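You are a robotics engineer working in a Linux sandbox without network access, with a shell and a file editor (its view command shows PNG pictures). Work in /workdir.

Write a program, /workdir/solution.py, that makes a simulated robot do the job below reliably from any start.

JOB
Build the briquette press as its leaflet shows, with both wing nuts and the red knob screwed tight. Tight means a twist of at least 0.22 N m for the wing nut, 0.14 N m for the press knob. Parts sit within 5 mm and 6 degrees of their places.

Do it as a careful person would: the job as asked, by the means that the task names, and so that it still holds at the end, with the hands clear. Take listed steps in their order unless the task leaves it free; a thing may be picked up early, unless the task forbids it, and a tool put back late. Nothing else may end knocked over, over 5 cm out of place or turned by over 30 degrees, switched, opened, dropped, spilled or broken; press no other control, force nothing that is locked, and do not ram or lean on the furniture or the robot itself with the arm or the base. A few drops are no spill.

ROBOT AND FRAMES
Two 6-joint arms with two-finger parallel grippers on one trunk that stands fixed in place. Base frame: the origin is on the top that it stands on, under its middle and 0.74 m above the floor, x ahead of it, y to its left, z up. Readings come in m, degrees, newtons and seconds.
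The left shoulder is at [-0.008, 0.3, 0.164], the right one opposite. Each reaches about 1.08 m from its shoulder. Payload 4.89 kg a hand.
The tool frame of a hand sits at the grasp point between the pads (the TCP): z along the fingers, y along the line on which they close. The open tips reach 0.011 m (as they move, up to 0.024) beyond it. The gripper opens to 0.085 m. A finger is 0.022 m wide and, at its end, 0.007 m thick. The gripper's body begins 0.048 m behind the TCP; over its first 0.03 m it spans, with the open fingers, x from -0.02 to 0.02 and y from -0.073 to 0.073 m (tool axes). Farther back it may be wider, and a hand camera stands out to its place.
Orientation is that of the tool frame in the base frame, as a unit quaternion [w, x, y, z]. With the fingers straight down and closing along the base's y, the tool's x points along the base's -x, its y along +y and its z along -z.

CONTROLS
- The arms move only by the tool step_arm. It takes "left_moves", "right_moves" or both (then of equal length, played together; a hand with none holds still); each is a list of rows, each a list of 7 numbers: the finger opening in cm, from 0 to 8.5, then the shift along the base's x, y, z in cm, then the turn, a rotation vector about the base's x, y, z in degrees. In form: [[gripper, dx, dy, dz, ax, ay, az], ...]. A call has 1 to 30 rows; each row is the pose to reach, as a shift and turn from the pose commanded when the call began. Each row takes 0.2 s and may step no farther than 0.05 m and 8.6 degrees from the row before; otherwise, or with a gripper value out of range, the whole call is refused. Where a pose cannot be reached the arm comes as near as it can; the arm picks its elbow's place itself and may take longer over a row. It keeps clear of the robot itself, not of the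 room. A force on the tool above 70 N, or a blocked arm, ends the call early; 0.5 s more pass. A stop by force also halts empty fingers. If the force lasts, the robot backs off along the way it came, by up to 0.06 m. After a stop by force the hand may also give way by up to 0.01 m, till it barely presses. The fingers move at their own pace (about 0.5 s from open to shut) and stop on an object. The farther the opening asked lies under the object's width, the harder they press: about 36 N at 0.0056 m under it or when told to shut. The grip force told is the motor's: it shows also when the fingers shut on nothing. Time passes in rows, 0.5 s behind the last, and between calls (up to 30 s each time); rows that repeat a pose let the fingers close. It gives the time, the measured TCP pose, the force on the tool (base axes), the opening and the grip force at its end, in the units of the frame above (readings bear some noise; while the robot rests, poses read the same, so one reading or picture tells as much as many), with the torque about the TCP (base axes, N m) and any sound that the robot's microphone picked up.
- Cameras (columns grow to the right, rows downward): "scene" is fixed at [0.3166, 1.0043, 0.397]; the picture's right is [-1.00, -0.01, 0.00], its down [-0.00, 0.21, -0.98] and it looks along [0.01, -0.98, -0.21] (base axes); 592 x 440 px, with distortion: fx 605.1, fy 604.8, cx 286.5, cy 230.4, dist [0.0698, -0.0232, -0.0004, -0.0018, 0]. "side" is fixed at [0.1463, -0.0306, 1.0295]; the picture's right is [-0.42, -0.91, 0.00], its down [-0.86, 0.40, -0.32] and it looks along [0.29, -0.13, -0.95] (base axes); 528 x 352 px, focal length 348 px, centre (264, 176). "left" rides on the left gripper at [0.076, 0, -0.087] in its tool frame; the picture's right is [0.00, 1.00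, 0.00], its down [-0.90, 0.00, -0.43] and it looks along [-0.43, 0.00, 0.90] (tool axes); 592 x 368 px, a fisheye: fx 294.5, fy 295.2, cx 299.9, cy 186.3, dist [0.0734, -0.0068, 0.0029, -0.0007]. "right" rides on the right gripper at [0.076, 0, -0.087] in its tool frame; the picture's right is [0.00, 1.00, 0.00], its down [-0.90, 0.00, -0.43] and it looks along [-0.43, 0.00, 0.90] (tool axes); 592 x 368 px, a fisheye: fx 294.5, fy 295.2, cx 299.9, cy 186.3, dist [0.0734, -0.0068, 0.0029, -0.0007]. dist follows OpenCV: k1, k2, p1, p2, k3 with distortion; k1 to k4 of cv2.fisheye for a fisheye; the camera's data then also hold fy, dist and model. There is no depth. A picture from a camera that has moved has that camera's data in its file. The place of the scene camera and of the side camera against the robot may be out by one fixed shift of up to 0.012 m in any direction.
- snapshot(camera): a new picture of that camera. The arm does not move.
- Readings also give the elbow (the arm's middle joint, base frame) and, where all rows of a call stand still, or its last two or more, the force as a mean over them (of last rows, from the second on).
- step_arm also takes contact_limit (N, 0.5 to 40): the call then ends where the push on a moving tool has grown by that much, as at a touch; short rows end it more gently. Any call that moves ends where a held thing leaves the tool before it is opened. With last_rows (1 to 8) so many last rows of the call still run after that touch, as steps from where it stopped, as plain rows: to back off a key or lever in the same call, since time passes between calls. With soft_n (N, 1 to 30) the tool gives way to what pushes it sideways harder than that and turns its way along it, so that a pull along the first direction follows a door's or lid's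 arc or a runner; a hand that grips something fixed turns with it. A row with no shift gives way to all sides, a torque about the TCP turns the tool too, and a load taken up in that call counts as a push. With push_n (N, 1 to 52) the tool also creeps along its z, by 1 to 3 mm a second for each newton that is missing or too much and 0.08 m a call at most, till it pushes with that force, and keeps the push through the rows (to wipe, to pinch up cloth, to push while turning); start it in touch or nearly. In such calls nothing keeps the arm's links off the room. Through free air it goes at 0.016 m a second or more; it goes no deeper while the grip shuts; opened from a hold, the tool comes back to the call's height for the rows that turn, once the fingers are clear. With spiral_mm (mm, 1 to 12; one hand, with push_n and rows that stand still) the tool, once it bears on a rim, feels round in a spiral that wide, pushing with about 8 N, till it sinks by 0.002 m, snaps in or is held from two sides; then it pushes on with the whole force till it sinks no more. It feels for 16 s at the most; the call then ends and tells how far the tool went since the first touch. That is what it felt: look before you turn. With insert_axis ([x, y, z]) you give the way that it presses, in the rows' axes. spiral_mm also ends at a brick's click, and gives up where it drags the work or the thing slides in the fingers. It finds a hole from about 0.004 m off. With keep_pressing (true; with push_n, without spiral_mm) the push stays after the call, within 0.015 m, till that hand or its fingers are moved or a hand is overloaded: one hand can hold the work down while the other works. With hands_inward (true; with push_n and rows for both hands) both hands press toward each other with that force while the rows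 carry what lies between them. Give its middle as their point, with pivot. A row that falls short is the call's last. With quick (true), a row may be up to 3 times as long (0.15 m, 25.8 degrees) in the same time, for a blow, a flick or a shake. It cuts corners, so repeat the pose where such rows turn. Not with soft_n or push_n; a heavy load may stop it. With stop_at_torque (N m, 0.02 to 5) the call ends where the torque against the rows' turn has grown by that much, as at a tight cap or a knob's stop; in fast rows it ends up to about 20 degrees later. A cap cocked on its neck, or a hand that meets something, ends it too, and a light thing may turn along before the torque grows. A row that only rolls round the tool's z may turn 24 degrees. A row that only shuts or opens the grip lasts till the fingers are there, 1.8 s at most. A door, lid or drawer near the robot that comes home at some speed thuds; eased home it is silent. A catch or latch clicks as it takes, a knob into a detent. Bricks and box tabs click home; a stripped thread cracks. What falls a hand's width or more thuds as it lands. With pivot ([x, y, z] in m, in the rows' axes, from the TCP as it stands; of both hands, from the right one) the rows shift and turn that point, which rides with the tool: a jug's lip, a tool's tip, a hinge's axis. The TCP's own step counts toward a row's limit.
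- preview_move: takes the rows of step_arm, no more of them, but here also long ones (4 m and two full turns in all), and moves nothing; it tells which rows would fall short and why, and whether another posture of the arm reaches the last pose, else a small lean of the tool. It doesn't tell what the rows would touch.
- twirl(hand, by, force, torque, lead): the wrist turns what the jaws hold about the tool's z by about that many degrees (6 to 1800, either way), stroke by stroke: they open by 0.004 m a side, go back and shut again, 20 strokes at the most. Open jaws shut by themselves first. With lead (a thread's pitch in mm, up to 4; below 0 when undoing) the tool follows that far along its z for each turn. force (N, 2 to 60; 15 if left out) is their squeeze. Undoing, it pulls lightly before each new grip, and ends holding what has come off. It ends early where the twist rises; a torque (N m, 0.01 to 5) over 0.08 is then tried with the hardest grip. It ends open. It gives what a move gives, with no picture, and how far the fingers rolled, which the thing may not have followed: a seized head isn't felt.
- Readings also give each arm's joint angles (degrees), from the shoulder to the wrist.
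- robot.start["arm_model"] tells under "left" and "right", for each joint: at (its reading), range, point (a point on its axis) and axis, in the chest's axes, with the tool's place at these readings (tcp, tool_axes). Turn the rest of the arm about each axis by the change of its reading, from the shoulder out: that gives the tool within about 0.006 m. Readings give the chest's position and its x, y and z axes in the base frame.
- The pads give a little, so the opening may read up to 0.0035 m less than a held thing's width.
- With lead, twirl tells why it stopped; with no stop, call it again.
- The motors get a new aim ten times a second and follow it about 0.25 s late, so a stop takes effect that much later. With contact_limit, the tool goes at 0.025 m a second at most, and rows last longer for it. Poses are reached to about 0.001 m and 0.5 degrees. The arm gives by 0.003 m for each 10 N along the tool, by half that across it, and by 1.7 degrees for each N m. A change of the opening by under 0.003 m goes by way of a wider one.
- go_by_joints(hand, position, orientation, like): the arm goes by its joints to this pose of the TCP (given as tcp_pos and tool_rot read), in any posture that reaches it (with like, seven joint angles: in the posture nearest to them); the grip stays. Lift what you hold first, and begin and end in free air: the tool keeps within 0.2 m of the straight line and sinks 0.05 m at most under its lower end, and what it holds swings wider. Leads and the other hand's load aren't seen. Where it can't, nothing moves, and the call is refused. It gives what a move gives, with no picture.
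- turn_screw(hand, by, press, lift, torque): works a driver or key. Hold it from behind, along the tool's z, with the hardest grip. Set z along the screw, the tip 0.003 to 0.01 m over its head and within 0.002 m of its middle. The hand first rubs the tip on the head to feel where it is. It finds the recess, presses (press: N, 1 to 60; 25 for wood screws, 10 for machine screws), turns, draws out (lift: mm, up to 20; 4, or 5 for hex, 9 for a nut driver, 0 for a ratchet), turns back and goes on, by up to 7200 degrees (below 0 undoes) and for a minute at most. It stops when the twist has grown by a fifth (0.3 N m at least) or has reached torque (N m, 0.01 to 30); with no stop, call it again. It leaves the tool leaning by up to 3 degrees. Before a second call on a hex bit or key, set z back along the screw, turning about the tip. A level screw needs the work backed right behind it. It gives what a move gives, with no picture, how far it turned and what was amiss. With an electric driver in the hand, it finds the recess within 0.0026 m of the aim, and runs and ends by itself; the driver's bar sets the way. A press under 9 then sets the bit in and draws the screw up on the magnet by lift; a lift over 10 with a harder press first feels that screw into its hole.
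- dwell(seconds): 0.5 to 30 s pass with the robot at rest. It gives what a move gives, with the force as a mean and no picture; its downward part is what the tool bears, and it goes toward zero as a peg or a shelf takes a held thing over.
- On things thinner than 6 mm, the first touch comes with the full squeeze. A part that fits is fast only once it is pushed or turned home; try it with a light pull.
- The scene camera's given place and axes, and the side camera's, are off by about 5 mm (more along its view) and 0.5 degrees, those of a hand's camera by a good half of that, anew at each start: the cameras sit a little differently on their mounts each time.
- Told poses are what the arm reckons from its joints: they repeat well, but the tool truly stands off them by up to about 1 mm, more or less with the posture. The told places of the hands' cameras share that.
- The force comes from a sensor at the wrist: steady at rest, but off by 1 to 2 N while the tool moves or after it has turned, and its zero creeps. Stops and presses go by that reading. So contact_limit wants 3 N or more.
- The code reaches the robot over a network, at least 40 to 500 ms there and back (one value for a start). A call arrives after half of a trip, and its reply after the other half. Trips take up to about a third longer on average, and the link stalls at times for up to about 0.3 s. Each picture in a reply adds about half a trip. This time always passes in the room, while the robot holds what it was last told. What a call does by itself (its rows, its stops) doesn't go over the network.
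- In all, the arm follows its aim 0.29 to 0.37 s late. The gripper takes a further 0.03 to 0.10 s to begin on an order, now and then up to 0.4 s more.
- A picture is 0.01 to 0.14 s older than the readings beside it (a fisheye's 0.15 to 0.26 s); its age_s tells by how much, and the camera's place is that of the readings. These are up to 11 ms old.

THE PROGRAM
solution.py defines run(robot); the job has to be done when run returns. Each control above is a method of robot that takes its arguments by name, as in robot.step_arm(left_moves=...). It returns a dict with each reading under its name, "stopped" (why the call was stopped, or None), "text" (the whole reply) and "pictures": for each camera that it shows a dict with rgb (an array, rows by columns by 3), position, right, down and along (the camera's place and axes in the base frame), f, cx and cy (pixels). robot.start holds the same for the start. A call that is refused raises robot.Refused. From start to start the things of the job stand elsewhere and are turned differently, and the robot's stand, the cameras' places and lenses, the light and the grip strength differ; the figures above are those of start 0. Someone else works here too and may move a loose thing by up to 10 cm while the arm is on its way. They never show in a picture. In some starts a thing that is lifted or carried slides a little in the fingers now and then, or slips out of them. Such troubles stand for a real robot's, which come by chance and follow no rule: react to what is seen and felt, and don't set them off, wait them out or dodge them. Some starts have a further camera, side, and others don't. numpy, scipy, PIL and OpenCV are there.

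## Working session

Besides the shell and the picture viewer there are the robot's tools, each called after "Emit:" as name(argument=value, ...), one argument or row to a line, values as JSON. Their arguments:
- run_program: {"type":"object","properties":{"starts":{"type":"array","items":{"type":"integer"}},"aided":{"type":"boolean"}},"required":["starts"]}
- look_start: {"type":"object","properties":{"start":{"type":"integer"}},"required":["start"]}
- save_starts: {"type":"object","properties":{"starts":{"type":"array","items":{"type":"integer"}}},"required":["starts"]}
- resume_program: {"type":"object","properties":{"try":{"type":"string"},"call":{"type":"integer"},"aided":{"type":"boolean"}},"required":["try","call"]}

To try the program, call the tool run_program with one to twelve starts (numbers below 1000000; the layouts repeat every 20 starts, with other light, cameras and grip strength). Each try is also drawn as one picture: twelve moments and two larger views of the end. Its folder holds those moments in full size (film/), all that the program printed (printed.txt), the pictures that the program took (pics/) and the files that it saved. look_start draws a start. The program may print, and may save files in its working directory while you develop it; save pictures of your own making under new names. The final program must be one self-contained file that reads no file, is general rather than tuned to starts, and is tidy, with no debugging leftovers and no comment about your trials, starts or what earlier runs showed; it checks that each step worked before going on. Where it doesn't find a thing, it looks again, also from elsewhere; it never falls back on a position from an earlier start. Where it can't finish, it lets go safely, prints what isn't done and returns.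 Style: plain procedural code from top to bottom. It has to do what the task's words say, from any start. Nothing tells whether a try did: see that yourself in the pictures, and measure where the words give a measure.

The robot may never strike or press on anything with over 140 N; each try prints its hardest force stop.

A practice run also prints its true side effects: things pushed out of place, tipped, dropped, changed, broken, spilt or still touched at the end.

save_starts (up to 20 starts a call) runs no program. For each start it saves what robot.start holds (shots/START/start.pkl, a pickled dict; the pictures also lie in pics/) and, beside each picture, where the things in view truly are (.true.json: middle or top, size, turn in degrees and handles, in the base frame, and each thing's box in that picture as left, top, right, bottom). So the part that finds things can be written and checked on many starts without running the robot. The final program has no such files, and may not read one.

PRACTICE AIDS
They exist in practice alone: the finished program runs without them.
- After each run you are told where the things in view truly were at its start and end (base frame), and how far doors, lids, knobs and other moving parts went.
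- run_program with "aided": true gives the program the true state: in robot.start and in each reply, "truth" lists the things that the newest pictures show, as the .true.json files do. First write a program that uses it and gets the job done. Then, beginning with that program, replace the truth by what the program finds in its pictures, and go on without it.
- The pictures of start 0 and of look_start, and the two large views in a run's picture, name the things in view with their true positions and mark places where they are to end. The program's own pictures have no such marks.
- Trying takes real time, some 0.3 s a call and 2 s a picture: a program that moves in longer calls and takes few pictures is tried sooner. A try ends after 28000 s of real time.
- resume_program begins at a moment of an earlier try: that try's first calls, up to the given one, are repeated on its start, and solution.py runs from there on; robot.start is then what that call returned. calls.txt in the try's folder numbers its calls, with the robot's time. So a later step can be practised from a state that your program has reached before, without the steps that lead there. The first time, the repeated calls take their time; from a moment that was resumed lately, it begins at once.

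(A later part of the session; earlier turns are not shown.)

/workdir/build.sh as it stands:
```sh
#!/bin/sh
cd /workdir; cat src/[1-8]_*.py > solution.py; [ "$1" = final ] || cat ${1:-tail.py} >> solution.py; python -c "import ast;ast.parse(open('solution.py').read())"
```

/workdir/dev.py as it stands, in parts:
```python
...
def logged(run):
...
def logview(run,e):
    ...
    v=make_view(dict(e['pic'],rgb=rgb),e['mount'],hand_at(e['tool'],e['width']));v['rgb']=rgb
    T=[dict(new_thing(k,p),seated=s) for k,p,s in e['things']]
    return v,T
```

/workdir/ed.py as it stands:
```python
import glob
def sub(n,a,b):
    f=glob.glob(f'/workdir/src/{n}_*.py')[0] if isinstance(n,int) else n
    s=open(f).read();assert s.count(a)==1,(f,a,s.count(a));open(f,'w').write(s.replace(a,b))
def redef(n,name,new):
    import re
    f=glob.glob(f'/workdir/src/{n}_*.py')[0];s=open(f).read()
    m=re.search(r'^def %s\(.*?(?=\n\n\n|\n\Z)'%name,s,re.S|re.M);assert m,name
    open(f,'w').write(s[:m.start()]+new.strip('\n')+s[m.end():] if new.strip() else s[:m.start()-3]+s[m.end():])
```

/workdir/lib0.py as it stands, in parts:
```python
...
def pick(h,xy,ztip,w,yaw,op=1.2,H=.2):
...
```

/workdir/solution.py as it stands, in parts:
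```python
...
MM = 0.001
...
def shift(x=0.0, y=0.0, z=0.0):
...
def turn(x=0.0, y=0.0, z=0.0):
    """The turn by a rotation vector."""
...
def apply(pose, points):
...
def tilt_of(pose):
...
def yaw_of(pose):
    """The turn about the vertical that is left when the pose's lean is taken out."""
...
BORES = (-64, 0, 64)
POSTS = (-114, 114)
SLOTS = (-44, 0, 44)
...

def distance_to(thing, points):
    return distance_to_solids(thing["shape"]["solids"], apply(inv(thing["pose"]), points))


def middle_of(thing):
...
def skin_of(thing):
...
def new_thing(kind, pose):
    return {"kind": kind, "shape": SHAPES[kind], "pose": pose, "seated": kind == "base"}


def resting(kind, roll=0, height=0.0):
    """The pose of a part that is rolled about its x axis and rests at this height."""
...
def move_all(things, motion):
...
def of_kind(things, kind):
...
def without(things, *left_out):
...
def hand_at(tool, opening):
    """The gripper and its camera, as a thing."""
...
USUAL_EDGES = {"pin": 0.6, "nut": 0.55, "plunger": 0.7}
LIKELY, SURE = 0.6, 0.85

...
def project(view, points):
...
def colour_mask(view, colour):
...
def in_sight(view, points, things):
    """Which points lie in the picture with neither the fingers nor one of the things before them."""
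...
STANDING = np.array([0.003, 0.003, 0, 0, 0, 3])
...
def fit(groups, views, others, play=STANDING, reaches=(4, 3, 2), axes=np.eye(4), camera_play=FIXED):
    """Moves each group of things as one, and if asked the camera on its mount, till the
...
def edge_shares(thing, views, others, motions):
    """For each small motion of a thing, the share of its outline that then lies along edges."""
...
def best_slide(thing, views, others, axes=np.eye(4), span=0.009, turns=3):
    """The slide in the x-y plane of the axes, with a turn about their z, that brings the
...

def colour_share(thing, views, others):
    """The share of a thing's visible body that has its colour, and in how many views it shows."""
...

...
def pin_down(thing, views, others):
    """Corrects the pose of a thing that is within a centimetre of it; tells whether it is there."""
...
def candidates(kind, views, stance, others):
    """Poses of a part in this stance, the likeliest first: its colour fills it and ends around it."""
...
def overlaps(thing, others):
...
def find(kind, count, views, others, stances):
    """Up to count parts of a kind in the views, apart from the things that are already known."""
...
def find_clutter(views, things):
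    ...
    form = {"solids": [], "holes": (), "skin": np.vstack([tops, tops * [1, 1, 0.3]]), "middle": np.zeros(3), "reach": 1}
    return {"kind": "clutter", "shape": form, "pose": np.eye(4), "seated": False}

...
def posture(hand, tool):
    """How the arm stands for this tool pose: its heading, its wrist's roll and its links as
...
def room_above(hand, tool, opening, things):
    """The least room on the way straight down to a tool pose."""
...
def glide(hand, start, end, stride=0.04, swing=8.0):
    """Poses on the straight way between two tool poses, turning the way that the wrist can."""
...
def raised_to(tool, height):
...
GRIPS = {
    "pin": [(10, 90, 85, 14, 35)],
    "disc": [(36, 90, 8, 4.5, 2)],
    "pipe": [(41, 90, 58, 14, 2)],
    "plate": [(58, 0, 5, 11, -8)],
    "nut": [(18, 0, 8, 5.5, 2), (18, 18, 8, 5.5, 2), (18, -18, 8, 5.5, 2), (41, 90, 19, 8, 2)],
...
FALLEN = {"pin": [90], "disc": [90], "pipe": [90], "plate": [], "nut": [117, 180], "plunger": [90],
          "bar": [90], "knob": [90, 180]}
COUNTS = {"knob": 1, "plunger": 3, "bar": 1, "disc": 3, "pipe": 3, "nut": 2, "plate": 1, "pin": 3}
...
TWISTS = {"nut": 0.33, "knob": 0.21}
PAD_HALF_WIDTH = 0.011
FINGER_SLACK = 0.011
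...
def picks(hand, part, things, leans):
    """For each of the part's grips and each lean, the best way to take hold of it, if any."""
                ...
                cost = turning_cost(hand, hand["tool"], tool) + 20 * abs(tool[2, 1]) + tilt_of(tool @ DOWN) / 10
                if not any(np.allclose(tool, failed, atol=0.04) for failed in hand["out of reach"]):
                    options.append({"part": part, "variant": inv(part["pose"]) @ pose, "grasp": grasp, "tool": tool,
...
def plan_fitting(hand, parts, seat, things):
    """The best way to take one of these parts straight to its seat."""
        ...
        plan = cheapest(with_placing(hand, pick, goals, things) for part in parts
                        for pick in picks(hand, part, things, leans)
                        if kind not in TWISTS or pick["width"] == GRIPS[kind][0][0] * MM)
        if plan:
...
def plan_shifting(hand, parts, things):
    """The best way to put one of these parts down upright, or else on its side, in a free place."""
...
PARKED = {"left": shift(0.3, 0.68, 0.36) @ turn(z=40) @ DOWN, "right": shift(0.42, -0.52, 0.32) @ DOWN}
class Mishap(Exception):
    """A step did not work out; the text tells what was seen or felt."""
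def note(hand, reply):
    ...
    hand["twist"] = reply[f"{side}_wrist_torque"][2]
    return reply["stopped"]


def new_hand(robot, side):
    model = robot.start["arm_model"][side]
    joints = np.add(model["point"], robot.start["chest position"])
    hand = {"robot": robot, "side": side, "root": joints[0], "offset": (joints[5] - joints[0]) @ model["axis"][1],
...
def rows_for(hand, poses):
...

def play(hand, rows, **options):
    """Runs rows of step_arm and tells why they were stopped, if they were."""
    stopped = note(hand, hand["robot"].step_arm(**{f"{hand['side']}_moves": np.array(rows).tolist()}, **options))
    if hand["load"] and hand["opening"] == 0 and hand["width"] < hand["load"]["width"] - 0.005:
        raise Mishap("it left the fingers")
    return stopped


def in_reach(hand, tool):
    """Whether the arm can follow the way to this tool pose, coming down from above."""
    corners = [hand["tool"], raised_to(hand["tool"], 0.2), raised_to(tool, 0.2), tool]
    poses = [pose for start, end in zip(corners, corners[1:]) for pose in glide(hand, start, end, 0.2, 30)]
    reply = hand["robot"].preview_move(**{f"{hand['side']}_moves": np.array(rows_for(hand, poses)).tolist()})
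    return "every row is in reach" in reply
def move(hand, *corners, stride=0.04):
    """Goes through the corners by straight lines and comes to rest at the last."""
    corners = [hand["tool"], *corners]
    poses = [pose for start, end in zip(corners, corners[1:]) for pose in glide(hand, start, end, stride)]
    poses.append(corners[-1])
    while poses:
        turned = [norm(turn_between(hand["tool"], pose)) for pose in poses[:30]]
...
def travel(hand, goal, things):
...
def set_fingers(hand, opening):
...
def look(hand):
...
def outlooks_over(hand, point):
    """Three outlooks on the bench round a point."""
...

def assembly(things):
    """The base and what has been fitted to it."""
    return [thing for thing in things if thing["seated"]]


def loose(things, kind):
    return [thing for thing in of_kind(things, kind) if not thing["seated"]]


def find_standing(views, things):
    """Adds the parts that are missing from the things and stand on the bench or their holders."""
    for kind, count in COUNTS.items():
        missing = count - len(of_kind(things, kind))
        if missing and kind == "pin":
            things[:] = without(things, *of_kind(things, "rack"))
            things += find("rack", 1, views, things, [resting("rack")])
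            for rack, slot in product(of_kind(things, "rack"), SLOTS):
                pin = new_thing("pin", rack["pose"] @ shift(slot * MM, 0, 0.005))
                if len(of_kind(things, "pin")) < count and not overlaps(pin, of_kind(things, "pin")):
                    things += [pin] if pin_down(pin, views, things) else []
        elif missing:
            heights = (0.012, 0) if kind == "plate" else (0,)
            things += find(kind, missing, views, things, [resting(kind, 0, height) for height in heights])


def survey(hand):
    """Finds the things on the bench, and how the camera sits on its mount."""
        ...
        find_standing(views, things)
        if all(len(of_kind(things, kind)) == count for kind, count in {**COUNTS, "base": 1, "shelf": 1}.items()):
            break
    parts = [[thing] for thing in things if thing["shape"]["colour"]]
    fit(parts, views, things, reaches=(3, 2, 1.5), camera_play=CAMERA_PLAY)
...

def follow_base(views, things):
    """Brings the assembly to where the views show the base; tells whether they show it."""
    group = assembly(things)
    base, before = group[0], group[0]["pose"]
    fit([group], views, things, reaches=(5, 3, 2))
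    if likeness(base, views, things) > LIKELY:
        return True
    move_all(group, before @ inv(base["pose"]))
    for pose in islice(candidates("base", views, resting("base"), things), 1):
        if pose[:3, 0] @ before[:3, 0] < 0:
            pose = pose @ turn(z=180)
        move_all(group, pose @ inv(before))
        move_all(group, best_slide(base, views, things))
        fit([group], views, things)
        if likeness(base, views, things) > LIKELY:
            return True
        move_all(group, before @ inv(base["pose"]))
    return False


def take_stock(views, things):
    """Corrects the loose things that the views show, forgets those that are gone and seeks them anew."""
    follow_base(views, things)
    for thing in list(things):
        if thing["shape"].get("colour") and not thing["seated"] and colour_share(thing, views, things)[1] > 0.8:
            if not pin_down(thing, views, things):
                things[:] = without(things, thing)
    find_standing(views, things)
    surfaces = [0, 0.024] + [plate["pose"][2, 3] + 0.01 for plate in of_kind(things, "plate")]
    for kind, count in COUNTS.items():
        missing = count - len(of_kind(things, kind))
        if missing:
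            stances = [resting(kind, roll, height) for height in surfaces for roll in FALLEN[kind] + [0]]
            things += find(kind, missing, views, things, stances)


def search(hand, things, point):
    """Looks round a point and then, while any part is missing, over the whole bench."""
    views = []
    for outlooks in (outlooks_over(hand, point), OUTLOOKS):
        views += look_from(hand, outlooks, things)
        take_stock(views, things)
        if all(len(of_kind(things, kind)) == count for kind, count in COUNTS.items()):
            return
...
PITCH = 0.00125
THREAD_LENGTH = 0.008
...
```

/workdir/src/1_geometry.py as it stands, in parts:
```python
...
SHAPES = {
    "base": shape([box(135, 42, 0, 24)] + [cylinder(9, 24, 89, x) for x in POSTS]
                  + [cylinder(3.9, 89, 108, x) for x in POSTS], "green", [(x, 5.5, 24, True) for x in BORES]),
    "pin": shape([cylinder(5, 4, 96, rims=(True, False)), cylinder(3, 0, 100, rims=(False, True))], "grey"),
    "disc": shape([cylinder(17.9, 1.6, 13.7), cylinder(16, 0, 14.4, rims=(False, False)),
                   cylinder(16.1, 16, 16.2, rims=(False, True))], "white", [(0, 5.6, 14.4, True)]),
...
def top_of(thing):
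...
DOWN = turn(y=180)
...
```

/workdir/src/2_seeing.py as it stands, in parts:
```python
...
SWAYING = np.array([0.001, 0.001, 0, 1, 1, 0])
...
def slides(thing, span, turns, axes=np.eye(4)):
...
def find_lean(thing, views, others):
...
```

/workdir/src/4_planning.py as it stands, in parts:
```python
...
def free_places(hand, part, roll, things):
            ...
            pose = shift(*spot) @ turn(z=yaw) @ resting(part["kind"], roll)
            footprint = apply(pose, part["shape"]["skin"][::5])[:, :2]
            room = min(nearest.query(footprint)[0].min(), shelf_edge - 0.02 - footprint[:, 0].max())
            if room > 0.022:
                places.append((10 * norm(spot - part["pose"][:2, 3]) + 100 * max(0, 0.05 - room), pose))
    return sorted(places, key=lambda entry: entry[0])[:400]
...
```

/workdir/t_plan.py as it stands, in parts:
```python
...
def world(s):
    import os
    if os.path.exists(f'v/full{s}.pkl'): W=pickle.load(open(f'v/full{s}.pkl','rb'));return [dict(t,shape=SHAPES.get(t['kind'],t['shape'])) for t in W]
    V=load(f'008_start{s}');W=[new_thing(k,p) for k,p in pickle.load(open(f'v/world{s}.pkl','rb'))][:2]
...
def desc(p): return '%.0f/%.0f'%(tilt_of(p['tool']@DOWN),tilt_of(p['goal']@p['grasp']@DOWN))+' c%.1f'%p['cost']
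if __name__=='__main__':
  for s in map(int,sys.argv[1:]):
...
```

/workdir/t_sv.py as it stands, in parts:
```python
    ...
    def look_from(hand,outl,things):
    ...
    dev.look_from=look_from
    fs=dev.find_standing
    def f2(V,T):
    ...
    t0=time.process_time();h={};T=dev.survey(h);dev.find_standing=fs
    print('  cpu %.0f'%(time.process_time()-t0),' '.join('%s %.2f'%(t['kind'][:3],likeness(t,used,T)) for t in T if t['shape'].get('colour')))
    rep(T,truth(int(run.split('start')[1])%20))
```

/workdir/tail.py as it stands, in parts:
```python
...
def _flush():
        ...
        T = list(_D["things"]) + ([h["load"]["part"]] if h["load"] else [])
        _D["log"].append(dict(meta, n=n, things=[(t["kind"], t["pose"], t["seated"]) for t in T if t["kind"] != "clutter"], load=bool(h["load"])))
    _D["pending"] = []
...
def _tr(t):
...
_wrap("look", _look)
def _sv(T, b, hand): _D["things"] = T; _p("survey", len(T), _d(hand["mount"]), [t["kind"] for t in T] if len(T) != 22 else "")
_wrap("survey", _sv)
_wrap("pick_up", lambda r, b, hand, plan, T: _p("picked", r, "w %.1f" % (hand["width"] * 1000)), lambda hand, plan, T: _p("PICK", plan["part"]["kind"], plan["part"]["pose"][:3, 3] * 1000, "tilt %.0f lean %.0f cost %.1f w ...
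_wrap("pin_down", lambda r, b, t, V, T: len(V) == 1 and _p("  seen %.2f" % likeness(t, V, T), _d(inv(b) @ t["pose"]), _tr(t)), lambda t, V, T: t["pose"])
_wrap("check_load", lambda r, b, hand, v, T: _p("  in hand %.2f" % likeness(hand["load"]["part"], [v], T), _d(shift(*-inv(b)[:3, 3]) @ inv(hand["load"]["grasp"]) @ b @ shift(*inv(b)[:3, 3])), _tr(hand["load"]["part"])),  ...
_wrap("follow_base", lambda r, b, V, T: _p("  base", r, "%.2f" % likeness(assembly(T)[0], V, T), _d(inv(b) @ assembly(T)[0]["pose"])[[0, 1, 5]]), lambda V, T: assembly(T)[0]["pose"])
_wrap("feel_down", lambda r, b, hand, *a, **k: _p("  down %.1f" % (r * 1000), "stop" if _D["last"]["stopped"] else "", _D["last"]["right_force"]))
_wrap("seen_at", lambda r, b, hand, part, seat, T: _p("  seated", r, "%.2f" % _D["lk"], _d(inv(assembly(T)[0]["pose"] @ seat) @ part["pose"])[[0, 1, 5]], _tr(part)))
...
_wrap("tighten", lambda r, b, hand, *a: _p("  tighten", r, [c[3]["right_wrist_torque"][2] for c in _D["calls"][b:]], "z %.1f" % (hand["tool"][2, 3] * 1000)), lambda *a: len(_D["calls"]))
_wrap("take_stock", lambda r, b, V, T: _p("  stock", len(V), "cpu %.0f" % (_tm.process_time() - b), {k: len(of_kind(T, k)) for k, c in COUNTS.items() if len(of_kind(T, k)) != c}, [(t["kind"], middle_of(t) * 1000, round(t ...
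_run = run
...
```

```bash
cd /workdir && python - <<'EOF'
from ed import *
sub(1,'''"pose": pose, "seated": kind == "base"}''','''"pose": pose, "seat": None}''')
sub(2,'''"pose": np.eye(4), "seated": False}''','''"pose": np.eye(4), "seat": None}''')
redef(2,'likeness','''
def edge_share(thing, views, others):
    return edge_shares(thing, views, others, np.eye(4)[None])[0]


def likeness(thing, views, others):
    """How well the pictures agree that the thing is where it is thought to be; about 1 if it is."""
    edges = edge_share(thing, views, others) / USUAL_EDGES.get(thing["kind"], 0.8)
    return edges * min(1, colour_share(thing, views, others) / 0.5)
''')
redef(2,'colour_share','''
def times_seen(thing, views, others):
    """In how many of the views a thing should show, counting one that shows half of it as half."""
    core = apply(thing["pose"], thing["shape"]["core"])
    return sum(in_sight(view, core, without(others, thing)).mean() for view in views)


def colour_share(thing, views, others):
    """The share of a thing's visible body that has its colour."""
    coloured = []
    core = apply(thing["pose"], thing["shape"]["core"])
    for view in views:
        pixels = project(view, core[in_sight(view, core, without(others, thing))]).round().astype(int)
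        coloured += list(colour_mask(view, thing["shape"]["colour"])[pixels[:, 1], pixels[:, 0]])
    return sum(coloured) / (len(coloured) + 2)
''')
sub(1,'''

def distance_to(thing, points):''','''# The leaflet's steps: the part, its places along the base, the heights of its foot where it is
# seated and where it first meets the assembly (all in mm), and the loose part that it goes onto.
STEPS = [("pin", BORES, 4, 24, None), ("disc", BORES, 24, 104, "pin"), ("pipe", BORES, 24, 104, None),
         ("plate", (0,), 89, 108, None), ("nut", POSTS, 99, 108, None), ("plunger", BORES, 40, 104, "pin"),
         ("bar", (0,), 140, 152, "plunger"), ("knob", (0,), 162, 171, "bar")]
SEATS = [{"kind": kind, "pose": shift(x * MM, 0, foot * MM), "entry": entry * MM, "onto": onto}
         for kind, places, foot, entry, onto in STEPS for x in places]


def distance_to(thing, points):''')
sub(4,'''                        for pick in picks(hand, part, things, leans)
                        if kind not in TWISTS or pick["width"] == GRIPS[kind][0][0] * MM)''','''                        for pick in picks(hand, part, things, leans) if pick["width"] == GRIPS[kind][0][0] * MM)''')

redef(5,'assembly','''
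def assembly(things):
    """The base and what has been fitted to it."""
    return of_kind(things, "base") + [thing for thing in things if thing["seat"]]


def open_seats(things):
    return without(SEATS, *[thing["seat"] for thing in things])


def place_of(seat, things):
    return assembly(things)[0]["pose"] @ seat["pose"]
''')
sub(5,'''of_kind(things, kind) if not thing["seated"]]''','''of_kind(things, kind) if not thing["seat"]]


def missing(things):
    """How many parts of each kind are not known to be anywhere."""
    counts = {kind: count - len(of_kind(things, kind)) for kind, count in COUNTS.items()}
    return {kind: count for kind, count in counts.items() if count}''')
redef(5,'find_standing','''
def find_standing(views, things):
    """Adds the parts that are missing from the things and stand on the bench or their holders."""
    for kind, count in missing(things).items():
        if kind == "pin":
            racks = of_kind(things, "rack")
            things[:] = without(things, *racks)
            things += find("rack", 1, views, things, [resting("rack")]) or racks
            for rack, slot in product(of_kind(things, "rack"), SLOTS):
                pin = new_thing("pin", rack["pose"] @ shift(slot * MM, 0, 0.005))
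                if "pin" in missing(things) and not overlaps(pin, of_kind(things, "pin")):
                    things += [pin] if pin_down(pin, views, things) else []
        else:
            heights = (0.012, 0) if kind == "plate" else (0,)
            things += find(kind, count, views, things, [resting(kind, 0, height) for height in heights])
''')
sub(5,'''        if all(len(of_kind(things, kind)) == count for kind, count in {**COUNTS, "base": 1, "shelf": 1}.items()):
            break
''','''        if of_kind(things, "base") and of_kind(things, "shelf") and not missing(things):
            break
    for kind in ("base", "shelf"):
        if not of_kind(things, kind):
            raise Mishap(f"the {kind} is not in sight")
''')
redef(5,'follow_base','''
def follow_base(views, things):
    """Brings the assembly to where the views show it; tells whether it is there or else hidden."""
    group = assembly(things)
    base, before = group[0], group[0]["pose"]
    in_view = [thing for thing in [base] + of_kind(group, "plate") if times_seen(thing, views, things) > 0.2]
    if not in_view:
        return True
    fit([group], views, things, reaches=(5, 3, 2))
    if any(likeness(thing, views, things) > LIKELY for thing in in_view):
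        return True
    mark = in_view[-1]
    for pose in islice(candidates(mark["kind"], views, shift(z=mark["pose"][2, 3]), things), 2):
        if pose[:3, 0] @ mark["pose"][:3, 0] < 0:
            pose = pose @ turn(z=180)
        move_all(group, pose @ inv(mark["pose"]))
        move_all(group, best_slide(mark, views, things))
        fit([group], views, things)
        if likeness(mark, views, things) > LIKELY:
            return True
    move_all(group, before @ inv(base["pose"]))
    return False


def follow_swaying(views, things):
    """Corrects the fitted parts that have play in their seats."""
    for thing in assembly(things):
        if thing["kind"] in ("pin", "plunger", "bar"):
            fit([[thing]], views, things, STANDING if thing["kind"] == "bar" else SWAYING, reaches=(6, 4, 3, 2))


def find_in_seat(seat, views, things):
    """The part that shows in a seat or on its thread, as a list."""
    rated = []
    for height in np.linspace(0, THREAD_LENGTH, 4) if seat["kind"] in TWISTS else (0,):
        part = new_thing(seat["kind"], shift(z=height) @ place_of(seat, things))
        if seat["kind"] == "nut":
            spins = slides(part, 0, 22)
            move_all([part], spins[edge_shares(part, views, things, spins).argmax()])
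        fit([[part]], views, things, SWAYING if seat["kind"] in ("pin", "plunger") else STANDING, (6, 4, 3, 2))
        if norm((part["pose"] - place_of(seat, things))[:2, 3]) < 0.005:
            rated.append((likeness(part, views, things), part))
    return [part for rating, part in sorted(rated, key=lambda entry: -entry[0])[:1] if rating > LIKELY]


def forget_moved(views, things):
    """Forgets the loose parts that ought to show in the views and do not."""
    for kind in COUNTS:
        for part in loose(things, kind):
            close = [view for view in views if norm(middle_of(part) - view["camera"][:3, 3]) < 0.42]
            if times_seen(part, close, things) > 0.8 and likeness(part, close, things) < UNLIKELY:
                things[:] = without(things, part)
''')
sub(2,'LIKELY, SURE = 0.6, 0.85','UNLIKELY, LIKELY, SURE = 0.25, 0.6, 0.85')
redef(5,'take_stock','''
def take_stock(views, things):
    """Corrects the loose parts that the views show, forgets those that are gone and seeks them anew."""
    follow_base(views, things)
    follow_swaying(views, things)
    for kind in COUNTS:
        for part in loose(things, kind):
            if times_seen(part, views, things) > 0.8 and not pin_down(part, views, things):
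                things[:] = without(things, part)
    known = list(things)
    find_standing(views, things)
    for seat in open_seats(things)[:1]:
        if seat["kind"] in missing(things):
            things += [part for part in find_in_seat(seat, views, things) if not overlaps(part, loose(things, seat["kind"]))]
    surfaces = [0, 0.024] + [top_of(plate)[2] for plate in of_kind(things, "plate")]
    for kind, count in missing(things).items():
        stances = [resting(kind, roll, height) for height in surfaces for roll in FALLEN[kind] + [0]]
        things += find(kind, count, views, things, stances)
    for part in without(things, *known):
        find_lean(part, views, things)
''')
sub(5,'''        if all(len(of_kind(things, kind)) == count for kind, count in COUNTS.items()):''','''        if not missing(things):''')
sub(4,'''PAD_HALF_WIDTH = 0.011''','''PITCH, THREAD_LENGTH = 0.00125, 0.008
PAD_HALF_WIDTH = 0.011''')
EOF
cat > src/6_handling.py <<'EOF'


# ---------------------------------------------------------------- handling parts

# In the jaws a part can slide along the pads and swing between them: play in the tool's axes.
IN_JAWS = np.array([0.001, 0.0003, 0.001, 0, 0.5, 0])
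# How far above its seat the hand stops lowering a part: a disc is let go before the pin meets the palm.
STOP_SHORT = {"disc": 0.009, "nut": THREAD_LENGTH, "knob": THREAD_LENGTH}


def hover_over(tool, part):
    """The pose above a grasp from which the part is looked at."""
    fingertips = skin_of(hand_at(tool, 0.04))[:, 2].min()
    return shift(z=max(skin_of(part)[:, 2].max() + 0.03, 0.09) - fingertips) @ tool


def take_hold(hand, plan, things):
    """Looks at the part once more and grips it; tells whether the plan still held good."""
    part, opening = plan["part"], plan["width"] + FINGER_SLACK
    if not in_reach(hand, plan["tool"]):
        hand["no good"].append(plan["tool"])
        return False
    hand["opening"] = opening
    travel(hand, hover_over(plan["tool"], part), things)
    view, count = look(hand), len(things)
    if not pin_down(part, [view], things):
        things[:] = without(things, part)
    forget_moved([view], things)
    if len(things) < count:
        raise Mishap("a part is not where it was seen before")
    tool = part["pose"] @ plan["variant"] @ plan["grasp"]
    if room_above(hand, tool, opening, without(things, part)) < 0:
        return False
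    move(hand, raised_to(tool, hand["tool"][2, 3] - 0.01))
    if feel_down(hand, tool, force=5) > 0.003:
        hand["no good"].append(tool)
        raise Mishap("the fingers met something on the way down")
    sunk = (inv(tool) @ hand["tool"])[:3, 3]
    set_fingers(hand, 0)
    things[:] = without(things, part)
    if abs(hand["width"] - plan["width"]) > 0.004:
        raise Mishap("the fingers did not close on it")
    hand["load"] = {"part": part, "grasp": plan["grasp"] @ shift(sunk[0], 0, sunk[2]),
                    "width": hand["width"], "taken from": part["pose"] @ plan["variant"]}
    return True


def lift_clear(hand, things):
    """Draws the held part out from under the shelf or out of its rack."""
    part, tool = hand["load"]["part"], hand["tool"]
    skin = apply(inv(of_kind(things, "shelf")[0]["pose"]), skin_of(part))
    if skin[:, 0].max() > -0.008 and skin[:, 2].max() < 0.048:
        move(hand, shift(z=0.006) @ tool, shift(-0.008 - skin[:, 0].max(), 0, 0.006) @ tool, stride=0.008)
    if part["kind"] == "pin":
        move(hand, shift(z=0.045) @ hand["tool"], stride=0.015)


def check_load(hand, view, things):
    """Sees how the held part sits in the fingers. It is likelier to have slid down than aside."""
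    load = hand["load"]
    part = load["part"]
    part["pose"] = hand["tool"] @ inv(load["grasp"])
    fit([[part]], [view], things, IN_JAWS, axes=hand["tool"])
    motions, skin = slides(part, 0.012, 5, hand["tool"] @ turn(x=90)), skin_of(part)[::7]
    moved = np.array([apply(motion, skin) - skin for motion in motions])
    moved[..., 2] = np.maximum(moved[..., 2], moved[..., 2] / 4)
    doubts = 10 * norm(moved, axis=2).mean(axis=1)
    best = (edge_shares(part, [view], things, motions) - doubts).argmax()
    slid = {**part, "pose": motions[best] @ part["pose"]}
    fit([[slid]], [view], things, IN_JAWS, axes=hand["tool"])
    if edge_share(slid, [view], things) - doubts[best] > edge_share(part, [view], things) + 0.05:
        part["pose"] = slid["pose"]
    load["grasp"] = inv(part["pose"]) @ hand["tool"]


def let_go(hand):
    """Opens the fingers and lifts them clear of the part, which it gives."""
    load, hand["load"] = hand["load"], None
    load["part"]["pose"] = hand["tool"] @ inv(load["grasp"])
    set_fingers(hand, max(hand["opening"], hand["width"] + FINGER_SLACK))
    move(hand, hover_over(hand["tool"], load["part"]), stride=0.02)
    return load["part"]


def set_down(hand, goal, things):
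    """Puts the held part down in a pose."""
    load = hand["load"]
    travel(hand, shift(z=0.045 if load["part"]["kind"] == "pin" else 0.02) @ goal @ load["grasp"], things)
    check_load(hand, look(hand), things)
    move(hand, raised_to(goal @ load["grasp"], hand["tool"][2, 3] - 0.005), stride=0.01)
    if feel_down(hand, shift(z=-0.003) @ goal @ load["grasp"], force=4) > 0.012:
        raise Mishap("it met something on the way down")
    things.append({**let_go(hand), "pose": goal})


def line_up(hand, seat, spin, things):
    """Carries the held part over its seat; gives the pose in which it will meet the assembly."""
    load = hand["load"]
    for aside in (0.075, 0) if seat["kind"] in ("plate", "bar") else (0,):
        above = raised_to(place_of(seat, things) @ turn(z=spin), seat["entry"] + 0.016)
        travel(hand, above @ shift(y=-aside * np.sign(above[0, 1])) @ load["grasp"], things)
        view = look(hand)
        check_load(hand, view, things)
        if not follow_base([view], things + [load["part"]]):
            raise Mishap("the base is not where it was seen before")
        follow_swaying([view], things + [load["part"]])
    entry = raised_to(place_of(seat, things) @ turn(z=spin), seat["entry"])
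    tips = [top_of(peg)[:2] for peg in of_kind(assembly(things), seat["onto"])
            if norm(top_of(peg) - entry[:3, 3]) < load["part"]["shape"]["skin"][:, 0].max()]
    if tips:
        entry[:2, 3] = np.mean(tips, axis=0)
    return entry


def lower_onto(hand, seat, spin, things):
    """Lowers the held part onto its seat; where it sticks, lifts it and feels for the way in."""
    load = hand["load"]
    near_enough = min(0.009, (seat["entry"] - seat["pose"][2, 3]) / 3 + MM)
    for attempt in range(4):
        entry = line_up(hand, seat, spin, things)
        home = shift(z=STOP_SHORT.get(seat["kind"], 0)) @ place_of(seat, things) @ turn(z=spin)
        if seat["kind"] == "knob":
            home[:2, 3] = entry[:2, 3]
        entry, home = entry @ load["grasp"], home @ load["grasp"]
        if norm((entry - hand["tool"])[:2, 3]) > 0.012:
            continue
        move(hand, shift(z=0.007) @ entry, stride=0.01)
        deepest = shift(z=0 if seat["kind"] == "disc" else -0.004) @ home
        on_pegs = [shift(z=-0.003) @ entry, raised_to(deepest, entry[2, 3] - 0.004)] if seat["onto"] else []
        feel_down(hand, *on_pegs, deepest)
        if hand["tool"][2, 3] - home[2, 3] > near_enough and attempt:
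            play(hand, rows_for(hand, [hand["tool"]] * 2), push_n=8, spiral_mm=4, insert_axis=[0, 0, -1])
            feel_down(hand, shift(z=deepest[2, 3] - hand["tool"][2, 3]) @ hand["tool"])
        if hand["tool"][2, 3] - home[2, 3] < near_enough:
            return
        move(hand, raised_to(hand["tool"], entry[2, 3] + 0.016), stride=0.01)
    raise Mishap("it does not go down onto its seat")


def check_seat(hand, seat, things):
    """Makes sure that the part shows in its seat, from where the hand is or else from above."""
    for outlooks in (None, outlooks_over(hand, hand["tool"][:3, 3])):
        views = look_from(hand, outlooks, things) if outlooks else [look(hand)]
        follow_base(views, things + [new_thing(seat["kind"], place_of(seat, things))])
        for part in find_in_seat(seat, views, things):
            things.append({**part, "seat": seat})
            follow_swaying(views, things)
            return
    raise Mishap("it does not show in its seat")


# ---------------------------------------------------------------- screwing

CLEAR_OF_WINGS = 0.053


def roll_rows(hand, angle, sink=0.0, stride=22.5):
    """Rows that turn the hand about the vertical while it sinks."""
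    count = int(np.ceil(abs(angle) / stride))
    return [[100 * hand["opening"], 0, 0, -100 * sink * share, 0, 0, angle * share]
            for share in np.arange(1, count + 1) / count]


def regrip(hand, back):
    """Lets go, turns back by this angle and grips again. Gives the twist read with open fingers."""
    hand["opening"] = CLEAR_OF_WINGS
    play(hand, rows_for(hand, [hand["tool"]]) + roll_rows(hand, back))
    idle = hand["twist"]
    set_fingers(hand, 0)
    return idle


def tighten(hand, twist):
    """Turns on in small steps; tells whether the twist rose as far as asked."""
    idle = regrip(hand, 180 if posture(hand, hand["tool"])["roll"] < -60 else 0)
    for _ in range(30):
        rows = roll_rows(hand, -np.clip(15 * (twist - hand["twist"] + idle), 1, 4))
        play(hand, rows * 2)
        if hand["twist"] - idle >= twist:
            return True
    return False


def screw_down(hand, kind):
    """Runs the held part down its stud by half turns and tightens it."""
    first_turn = np.clip(posture(hand, hand["tool"])["roll"] + 120, 30, 270)
    play(hand, roll_rows(hand, -first_turn), push_n=5)
    for stroke in range(24):
        regrip(hand, 180)
        sink = PITCH / 2 if stroke < 2 * THREAD_LENGTH / PITCH - 1 else 0
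        if play(hand, roll_rows(hand, -180, sink, stride=18), stop_at_torque=0.12) and tighten(hand, TWISTS[kind]):
            return
    raise Mishap("it turns without getting tight")
EOF
cat > src/7_job.py <<'EOF'


# ---------------------------------------------------------------- the job

TRIES_PER_PART = 12


def plan_for(hand, seat, parts, things):
    return plan_fitting(hand, parts, shift(z=STOP_SHORT.get(seat["kind"], 0)) @ place_of(seat, things), things)


def lay_out(hand, parts, things):
    """Puts one of these parts down where there is room to grip it properly."""
    plan = plan_shifting(hand, parts, things)
    if not plan:
        raise Mishap("there is no room to grip it")
    if take_hold(hand, plan, things):
        lift_clear(hand, things)
        set_down(hand, plan["goal"], things)


def make_ready(hand, seat, things):
    """One try at making the part for a seat easy to grip; tells whether it is."""
    parts = loose(things, seat["kind"])
    if not parts:
        raise Mishap("none is in sight")
    if plan_for(hand, seat, parts, things):
        return True
    lay_out(hand, parts, things)
    return False


def fit_part(hand, seat, things):
    """One try at fitting a part to its seat; tells whether it is in."""
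    kind, parts = seat["kind"], loose(things, seat["kind"])
    if not parts:
        raise Mishap("none is in sight")
    there = [part for part in parts
             if norm((part["pose"] - place_of(seat, things))[:3, 3]) < 0.01 and tilt_of(part["pose"]) < 8]
    if there and kind not in TWISTS:
        there[0]["seat"] = seat
        return True
    plan = plan_for(hand, seat, there or parts, things)
    if not plan:
        lay_out(hand, parts, things)
    if not plan or not take_hold(hand, plan, things):
        return False
    if not there:
        lift_clear(hand, things)
        lower_onto(hand, seat, yaw_of(inv(place_of(seat, things)) @ plan["goal"]), things)
    if kind in TWISTS:
        screw_down(hand, kind)
    let_go(hand)
    check_seat(hand, seat, things)
    return True


def free_hand(hand, things):
    """Puts back what the hand still holds, opens it and lifts it clear."""
    if hand["load"] and abs(hand["width"] - hand["load"]["width"]) < 0.005:
        try:
            move(hand, raised_to(hand["tool"], 0.25), stride=0.01)
            set_down(hand, hand["load"]["taken from"], things)
        except Mishap as mishap:
            print(f"Trouble putting it back: {mishap}.")
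    hand["load"] = None
    if hand["opening"] == 0:
        set_fingers(hand, hand["width"] + FINGER_SLACK)
    move(hand, raised_to(hand["tool"], 0.25), stride=0.02)


def keep_trying(step, hand, seat, things):
    """Tries a step till it is done, looking round after each mishap; tells whether it got done."""
    trouble_at = None
    for _ in range(TRIES_PER_PART):
        try:
            if trouble_at is not None:
                free_hand(hand, things)
                search(hand, things, trouble_at)
                trouble_at = None
            if step(hand, seat, things):
                return True
        except Mishap as mishap:
            print(f"Trouble with a {seat['kind']}: {mishap}.")
            trouble_at = hand["tool"][:3, 3]
    return False


def build_press(hand, things):
    for seat in SEATS:
        if seat["kind"] == "plate":
            # The press will soon stand in the way of the bar, and the bench now has room for it.
            keep_trying(make_ready, hand, of_kind(SEATS, "bar")[0], things)
        if not keep_trying(fit_part, hand, seat, things):
            return


def run(robot):
    idle_hand, hand, things = new_hand(robot, "left"), new_hand(robot, "right"), []
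    try:
        move(idle_hand, raised_to(idle_hand["tool"], 0.33), PARKED["left"])
        things += survey(hand)
        build_press(hand, things)
        free_hand(hand, things)
        travel(hand, PARKED["right"], things)
    except Mishap as mishap:
        print(f"Stopped: {mishap}.")
    if open_seats(things):
        print("Not fitted:", ", ".join(seat["kind"] for seat in open_seats(things)))
    else:
        print("The press is built, with both wing nuts and the knob tight.")
EOF
python - <<'EOF'
from ed import *
import re,glob
for f in glob.glob('src/*.py'):
    s=open(f).read();open(f,'w').write(s.replace('"out of reach"','"no good"'))
redef(5,'play','''
def play(hand, rows, **options):
    """Runs rows of step_arm and tells why they were stopped, if they were."""
    try:
        reply = hand["robot"].step_arm(**{f"{hand['side']}_moves": np.array(rows).tolist()}, **options)
    except hand["robot"].Refused as refusal:
        raise Mishap(f"a move was refused ({refusal})") from None
    note(hand, reply)
    if hand["load"] and hand["opening"] == 0 and hand["width"] < hand["load"]["width"] - 0.005:
        raise Mishap("it left the fingers")
    return reply["stopped"]
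''')
sub(5,'''    return reply["stopped"]


def new_hand''','''

def new_hand''')
redef(5,'feel_down','''
def feel_down(hand, *corners, force=7):
    """Lowers the tool gently through the corners and tells how far above the last it came to a halt."""
    poses = poses_through(hand, corners, 0.0049)
    while poses and not play(hand, rows_for(hand, poses[:30]), contact_limit=force):
        poses = poses[30:]
    return hand["tool"][2, 3] - corners[-1][2, 3]
''')
sub(5,'''def in_reach(hand, tool):''','''def poses_through(hand, corners, stride, swing=8.0):
    starts = [hand["tool"], *corners]
    return [pose for start, end in zip(starts, corners) for pose in glide(hand, start, end, stride, swing)]


def in_reach(hand, tool):''')
sub(5,'''    corners = [hand["tool"], raised_to(hand["tool"], 0.2), raised_to(tool, 0.2), tool]
    poses = [pose for start, end in zip(corners, corners[1:]) for pose in glide(hand, start, end, 0.2, 30)]
''','''    poses = poses_through(hand, [raised_to(hand["tool"], 0.2), raised_to(tool, 0.2), tool], 0.2, 30)
''')
sub(5,'''    corners = [hand["tool"], *corners]
    poses = [pose for start, end in zip(corners, corners[1:]) for pose in glide(hand, start, end, stride)]
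    poses.append(corners[-1])
''','''    poses = poses_through(hand, corners, stride) + [corners[-1]]
''')
sub('tail.py','(t["kind"], t["pose"], t["seated"])','(t["kind"], t["pose"], next((i + 1 for i, s in enumerate(SEATS) if s is t["seat"]), 0))')
sub('tail.py','def _sv(T, b, hand): _D["things"] = T; ','_wrap("build_press", None, lambda hand, T: _D.__setitem__("things", T))\ndef _sv(T, b, hand): ')
sub('tail.py','_wrap("pick_up"','_wrap("take_hold"')
s=open('tail.py').read()
s=re.sub(r'_wrap\("seen_at".*\n','''_wrap("find_in_seat", lambda r, b, seat, V, T: _p("  seated", len(V), *([("%.2f" % likeness(r[0], V, T)), _d(inv(place_of(seat, T)) @ r[0]["pose"]), _tr(r[0])] if r else ["NO %.2f" % _D["lk"]])))
_wrap("forget_moved", lambda r, b, V, T: len(b) > len(T) and _p("  MOVED", [(t["kind"], middle_of(t) * 1000) for t in without(b, *T)]), lambda V, T: list(T))
_print = print
def print(*a, **k):
    _print(*a, **k)
    if "file" not in k: _p("SAY", *a)
''',s);open('tail.py','w').write(s)
sub('dev.py','seated=s)','seat=SEATS[s-1] if s and k!="base" else None)')
EOF
./build.sh; python -m pyflakes solution.py 2>/dev/null | head; python t_sv.py 012_start16
cat > a.py <<'EOF'
from dev import *
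R={}
for run in sys.argv[1:]:
    L,C=logged(run)
    for n,e in list(L.items())[20:50]:
        if e['load'] or e['tool'][2,3]>.2: continue
        v,T=logview(run,e)
        for k in COUNTS:
            for t in loose(T,k):
                d=norm(middle_of(t)-v['camera'][:3,3])
                if d<.42 and times_seen(t,[v],T)>.8: R.setdefault(k,[]).append((round(float(likeness(t,[v],T)),2),run[9:],n,round(d,2)))
for k,r in R.items(): print(k,len(r),[tuple(map(str,x)) for x in sorted(r)[:4]])
EOF
python a.py 012_start{0,6,14,16}
```

```text
012_start16 10 missing {}
  cpu 11 bas 1.13 pla 1.23 kno 1.19 plu 1.15 plu 1.20 plu 1.17 bar 1.13 dis 1.21 dis 1.20 dis 1.20 pip 1.05 pip 1.14 pip 1.01 nut 1.06 nut 1.09 rac 0.99 pin 1.08 pin 0.95 pin 1.04
  off nut [ 119.52 -297.38   12.5 ] 98
plunger 16 [('0.97', '6', '81', '0.19'), ('1.01', '14', '115', '0.19'), ('1.05', '0', '89', '0.22'), ('1.08', '14', '76', '0.22')]
disc 22 [('1.08', '14', '76', '0.37'), ('1.12', '0', '76', '0.35'), ('1.12', '16', '143', '0.2'), ('1.14', '6', '81', '0.36')]
pipe 38 [('0.56', '14', '105', '0.25'), ('0.64', '14', '118', '0.24'), ('0.73', '16', '163', '0.18'), ('0.76', '14', '105', '0.22')]
nut 7 [('0.9', '0', '144', '0.32'), ('1.0', '0', '184', '0.27'), ('1.04', '0', '164', '0.27'), ('1.17', '0', '115', '0.38')]
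bar 12 [('1.08', '0', '131', '0.32'), ('1.09', '16', '44', '0.35'), ('1.1', '14', '115', '0.3'), ('1.12', '14', '102', '0.26')]
plate 9 [('1.21', '0', '184', '0.19'), ('1.22', '0', '92', '0.34'), ('1.23', '0', '102', '0.28'), ('1.23', '0', '141', '0.3')]
knob 3 [('1.08', '16', '69', '0.39'), ('1.15', '16', '55', '0.35'), ('1.17', '16', '111', '0.27')]
```

```bash
cd /workdir && python - <<'EOF'
s=open('t_plan.py').read()
s=s[:s.index("if __name__")].replace("return [dict(t,shape=SHAPES.get(t['kind'],t['shape'])) for t in W]","return [dict(t,seat=None,shape=SHAPES.get(t['kind'],t['shape'])) for t in W]")+'''
def ready(hand,seat,W,o):
    kind=seat['kind']
    for k in range(3):
        p=plan_for(hand,seat,loose(W,kind),W)
        if p:return p
        p=plan_shifting(hand,loose(W,kind),W)
        if not p:return
        o.append(f'[shift {kind} {desc(p)} w{p["width"]*1000:.0f} {(p["part"]["pose"][:2,3]*1000).round()}->{(p["goal"][:2,3]*1000).round()}]');p['part']['pose']=p['goal'];hand['tool']=shift(z=.1)@p['goal']@p['grasp']
if __name__=='__main__':
  for s in map(int,sys.argv[1:]):
    W=world(s);hand=new_hand(R,'right');o=[];t0=time.process_time()
    for seat in SEATS:
        kind=seat['kind']
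        if kind=='plate':ready(hand,SEATS[-2],W,o)
        p=ready(hand,seat,W,o)
        if not p: o.append(kind+' FAIL');part=loose(W,kind)[0];part['pose']=place_of(seat,W);part['seat']=seat;continue
        if not desc(p).startswith('0/0') or p['cost']>6: o.append(f'{kind[:3]} {desc(p).replace("0/0 ","")}')
        p['part']['pose']=p['goal']@shift(z=-STOP_SHORT.get(kind,0));p['part']['seat']=seat;hand['tool']=shift(z=.05)@p['goal']@p['grasp']
    print(s,len(W),'cpu %.0f'%(time.process_time()-t0),'|'.join(o),flush=True)
'''
open('t_plan.py','w').write(s)
EOF
(python t_plan.py 1 2 3 4 6 9 > v/p1.txt 2>&1 &  python t_plan.py 11 12 14 16 17 19 > v/p2.txt 2>&1; wait); cat v/p1.txt v/p2.txt
```

```text
1 22 cpu 15 [shift bar 0/0 c14.4 w8 [ 521. -132.]->[360. 110.]]|nut c9.0|[shift nut 40/40 c10.2 w18 [ 156. -315.]->[ 168. -154.]]
2 22 cpu 18 [shift bar 0/0 c8.9 w8 [ 511. -177.]->[ 480. -178.]]|[shift nut 30/30 c13.8 w18 [ 258. -335.]->[ 432. -442.]]|[shift nut 10/10 c10.9 w41 [ 203. -314.]->[ 144. -130.]]|bar c8.5
3 22 cpu 21 [shift bar 0/0 c10.1 w8 [ 515. -170.]->[ 480. -154.]]|[shift nut 20/20 c6.5 w18 [ 221. -340.]->[ 144. -130.]]|[shift nut 10/10 c6.1 w18 [ 270. -429.]->[ 120. -130.]]|bar c9.5
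4 22 cpu 22 [shift bar 0/0 c8.7 w8 [505. -67.]->[384. 110.]]|[shift nut 20/20 c8.5 w18 [ 194. -367.]->[ 144. -130.]]
6 22 cpu 21 [shift bar 0/0 c15.1 w8 [ 523. -159.]->[360. 134.]]|[shift nut 10/10 c5.7 w18 [ 265. -406.]->[ 168. -154.]]|[shift nut 20/20 c4.9 w18 [ 180. -281.]->[ 168. -154.]]
9 22 cpu 18 dis c7.5|[shift bar 0/0 c8.9 w8 [ 498. -147.]->[ 480. -154.]]|[shift nut 40/40 c11.0 w18 [ 205. -323.]->[ 120. -130.]]|bar c6.3
11 22 cpu 18 [shift nut 50/50 c12.3 w18 [ 170. -309.]->[ 168. -154.]]|[shift nut 10/10 c4.0 w18 [ 258. -336.]->[ 336. -346.]]|bar 50/50 c17.2
12 22 cpu 18 [shift bar 0/0 c10.9 w8 [ 513. -225.]->[360. 134.]]|[shift nut 10/10 c5.0 w18 [ 285. -403.]->[ 336. -370.]]|[shift nut 30/30 c8.4 w18 [ 144. -307.]->[ 168. -154.]]
14 22 cpu 22 [shift bar 0/0 c9.9 w8 [ 514. -130.]->[336. 134.]]|[shift nut 20/20 c14.9 w41 [ 186. -354.]->[ 144. -130.]]|[shift nut 10/10 c4.3 w18 [ 275. -355.]->[ 336. -370.]]
16 22 cpu 26 [shift nut 20/20 c5.0 w18 [ 214. -322.]->[ 168. -154.]]|[shift nut 30/30 c9.1 w18 [ 120. -297.]->[ 168. -154.]]|bar FAIL
17 22 cpu 20 [shift bar 0/0 c9.6 w8 [ 505. -138.]->[360.  86.]]|[shift nut 40/40 c9.4 w18 [ 180. -315.]->[ 288. -250.]]|[shift nut 20/20 c8.4 w18 [ 205. -437.]->[ 288. -250.]]
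19 22 cpu 19 [shift bar 0/0 c9.1 w8 [ 497. -106.]->[ 480. -106.]]|nut c8.0|[shift nut 20/20 c8.3 w18 [ 224. -367.]->[ 192. -154.]]|bar 20/20 c12.1
```

```bash
cd /workdir && python - <<'EOF'
from ed import *
redef(7,'make_ready','''
def make_ready(hand, seat, things):
    """One try at laying the part for a seat where it can be gripped when its turn comes; tells whether it lies so."""
    parts = parts_for(seat, things)
    to_come = [new_thing(other["kind"], place_of(other, things))
               for other in open_seats(things) if other["entry"] < seat["entry"]]
    plan = plan_for(hand, seat, parts, things + to_come)
    if plan and tilt_of(plan["tool"] @ DOWN) < 5:
        return True
    lay_out(hand, parts, things)
    return False
''')
sub(7,'''    kind, parts = seat["kind"], loose(things, seat["kind"])
    if not parts:
        raise Mishap("none is in sight")
''','''    kind, parts = seat["kind"], parts_for(seat, things)
''')
sub(7,'''def plan_for(''','''def parts_for(seat, things):
    parts = loose(things, seat["kind"])
    if not parts:
        raise Mishap("none is in sight")
    return parts


def plan_for(''')
sub(4,'''            footprint = apply(pose, part["shape"]["skin"][::5])[:, :2]
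            room = min(nearest.query(footprint)[0].min(), shelf_edge - 0.02 - footprint[:, 0].max())
''','''            footprint = apply(pose, part["shape"]["skin"][::5])
            room = min(nearest.query(footprint[:, :2])[0].min(), shelf_edge - 0.03 - footprint[:, 0].max(),
                       distance_to(of_kind(things, "base")[0], footprint).min() - 0.03)
''')
EOF
./build.sh; (python t_plan.py 2 3 > v/p1.txt 2>&1 &  python t_plan.py 11 16  > v/p2.txt 2>&1; wait); cat v/p1.txt v/p2.txt
```

```text
2 22 cpu 21 [shift bar 0/0 c10.2 w8 [ 511. -177.]->[336. 134.]]|[shift nut 30/30 c13.8 w18 [ 258. -335.]->[ 432. -442.]]|[shift nut 10/10 c10.9 w41 [ 203. -314.]->[ 144. -130.]]
3 22 cpu 18 [shift bar 0/0 c11.3 w8 [ 515. -170.]->[336.  86.]]|[shift nut 20/20 c6.5 w18 [ 221. -340.]->[ 144. -130.]]|[shift nut 10/10 c6.1 w18 [ 270. -429.]->[ 120. -130.]]
11 22 cpu 21 [shift nut 50/50 c12.3 w18 [ 170. -309.]->[ 168. -154.]]|[shift nut 10/10 c4.9 w18 [ 258. -336.]->[ 336. -370.]]|bar 50/50 c17.2
16 22 cpu 28 [shift nut 20/20 c5.0 w18 [ 214. -322.]->[ 168. -154.]]|[shift nut 30/30 c9.1 w18 [ 120. -297.]->[ 168. -154.]]|bar FAIL
```

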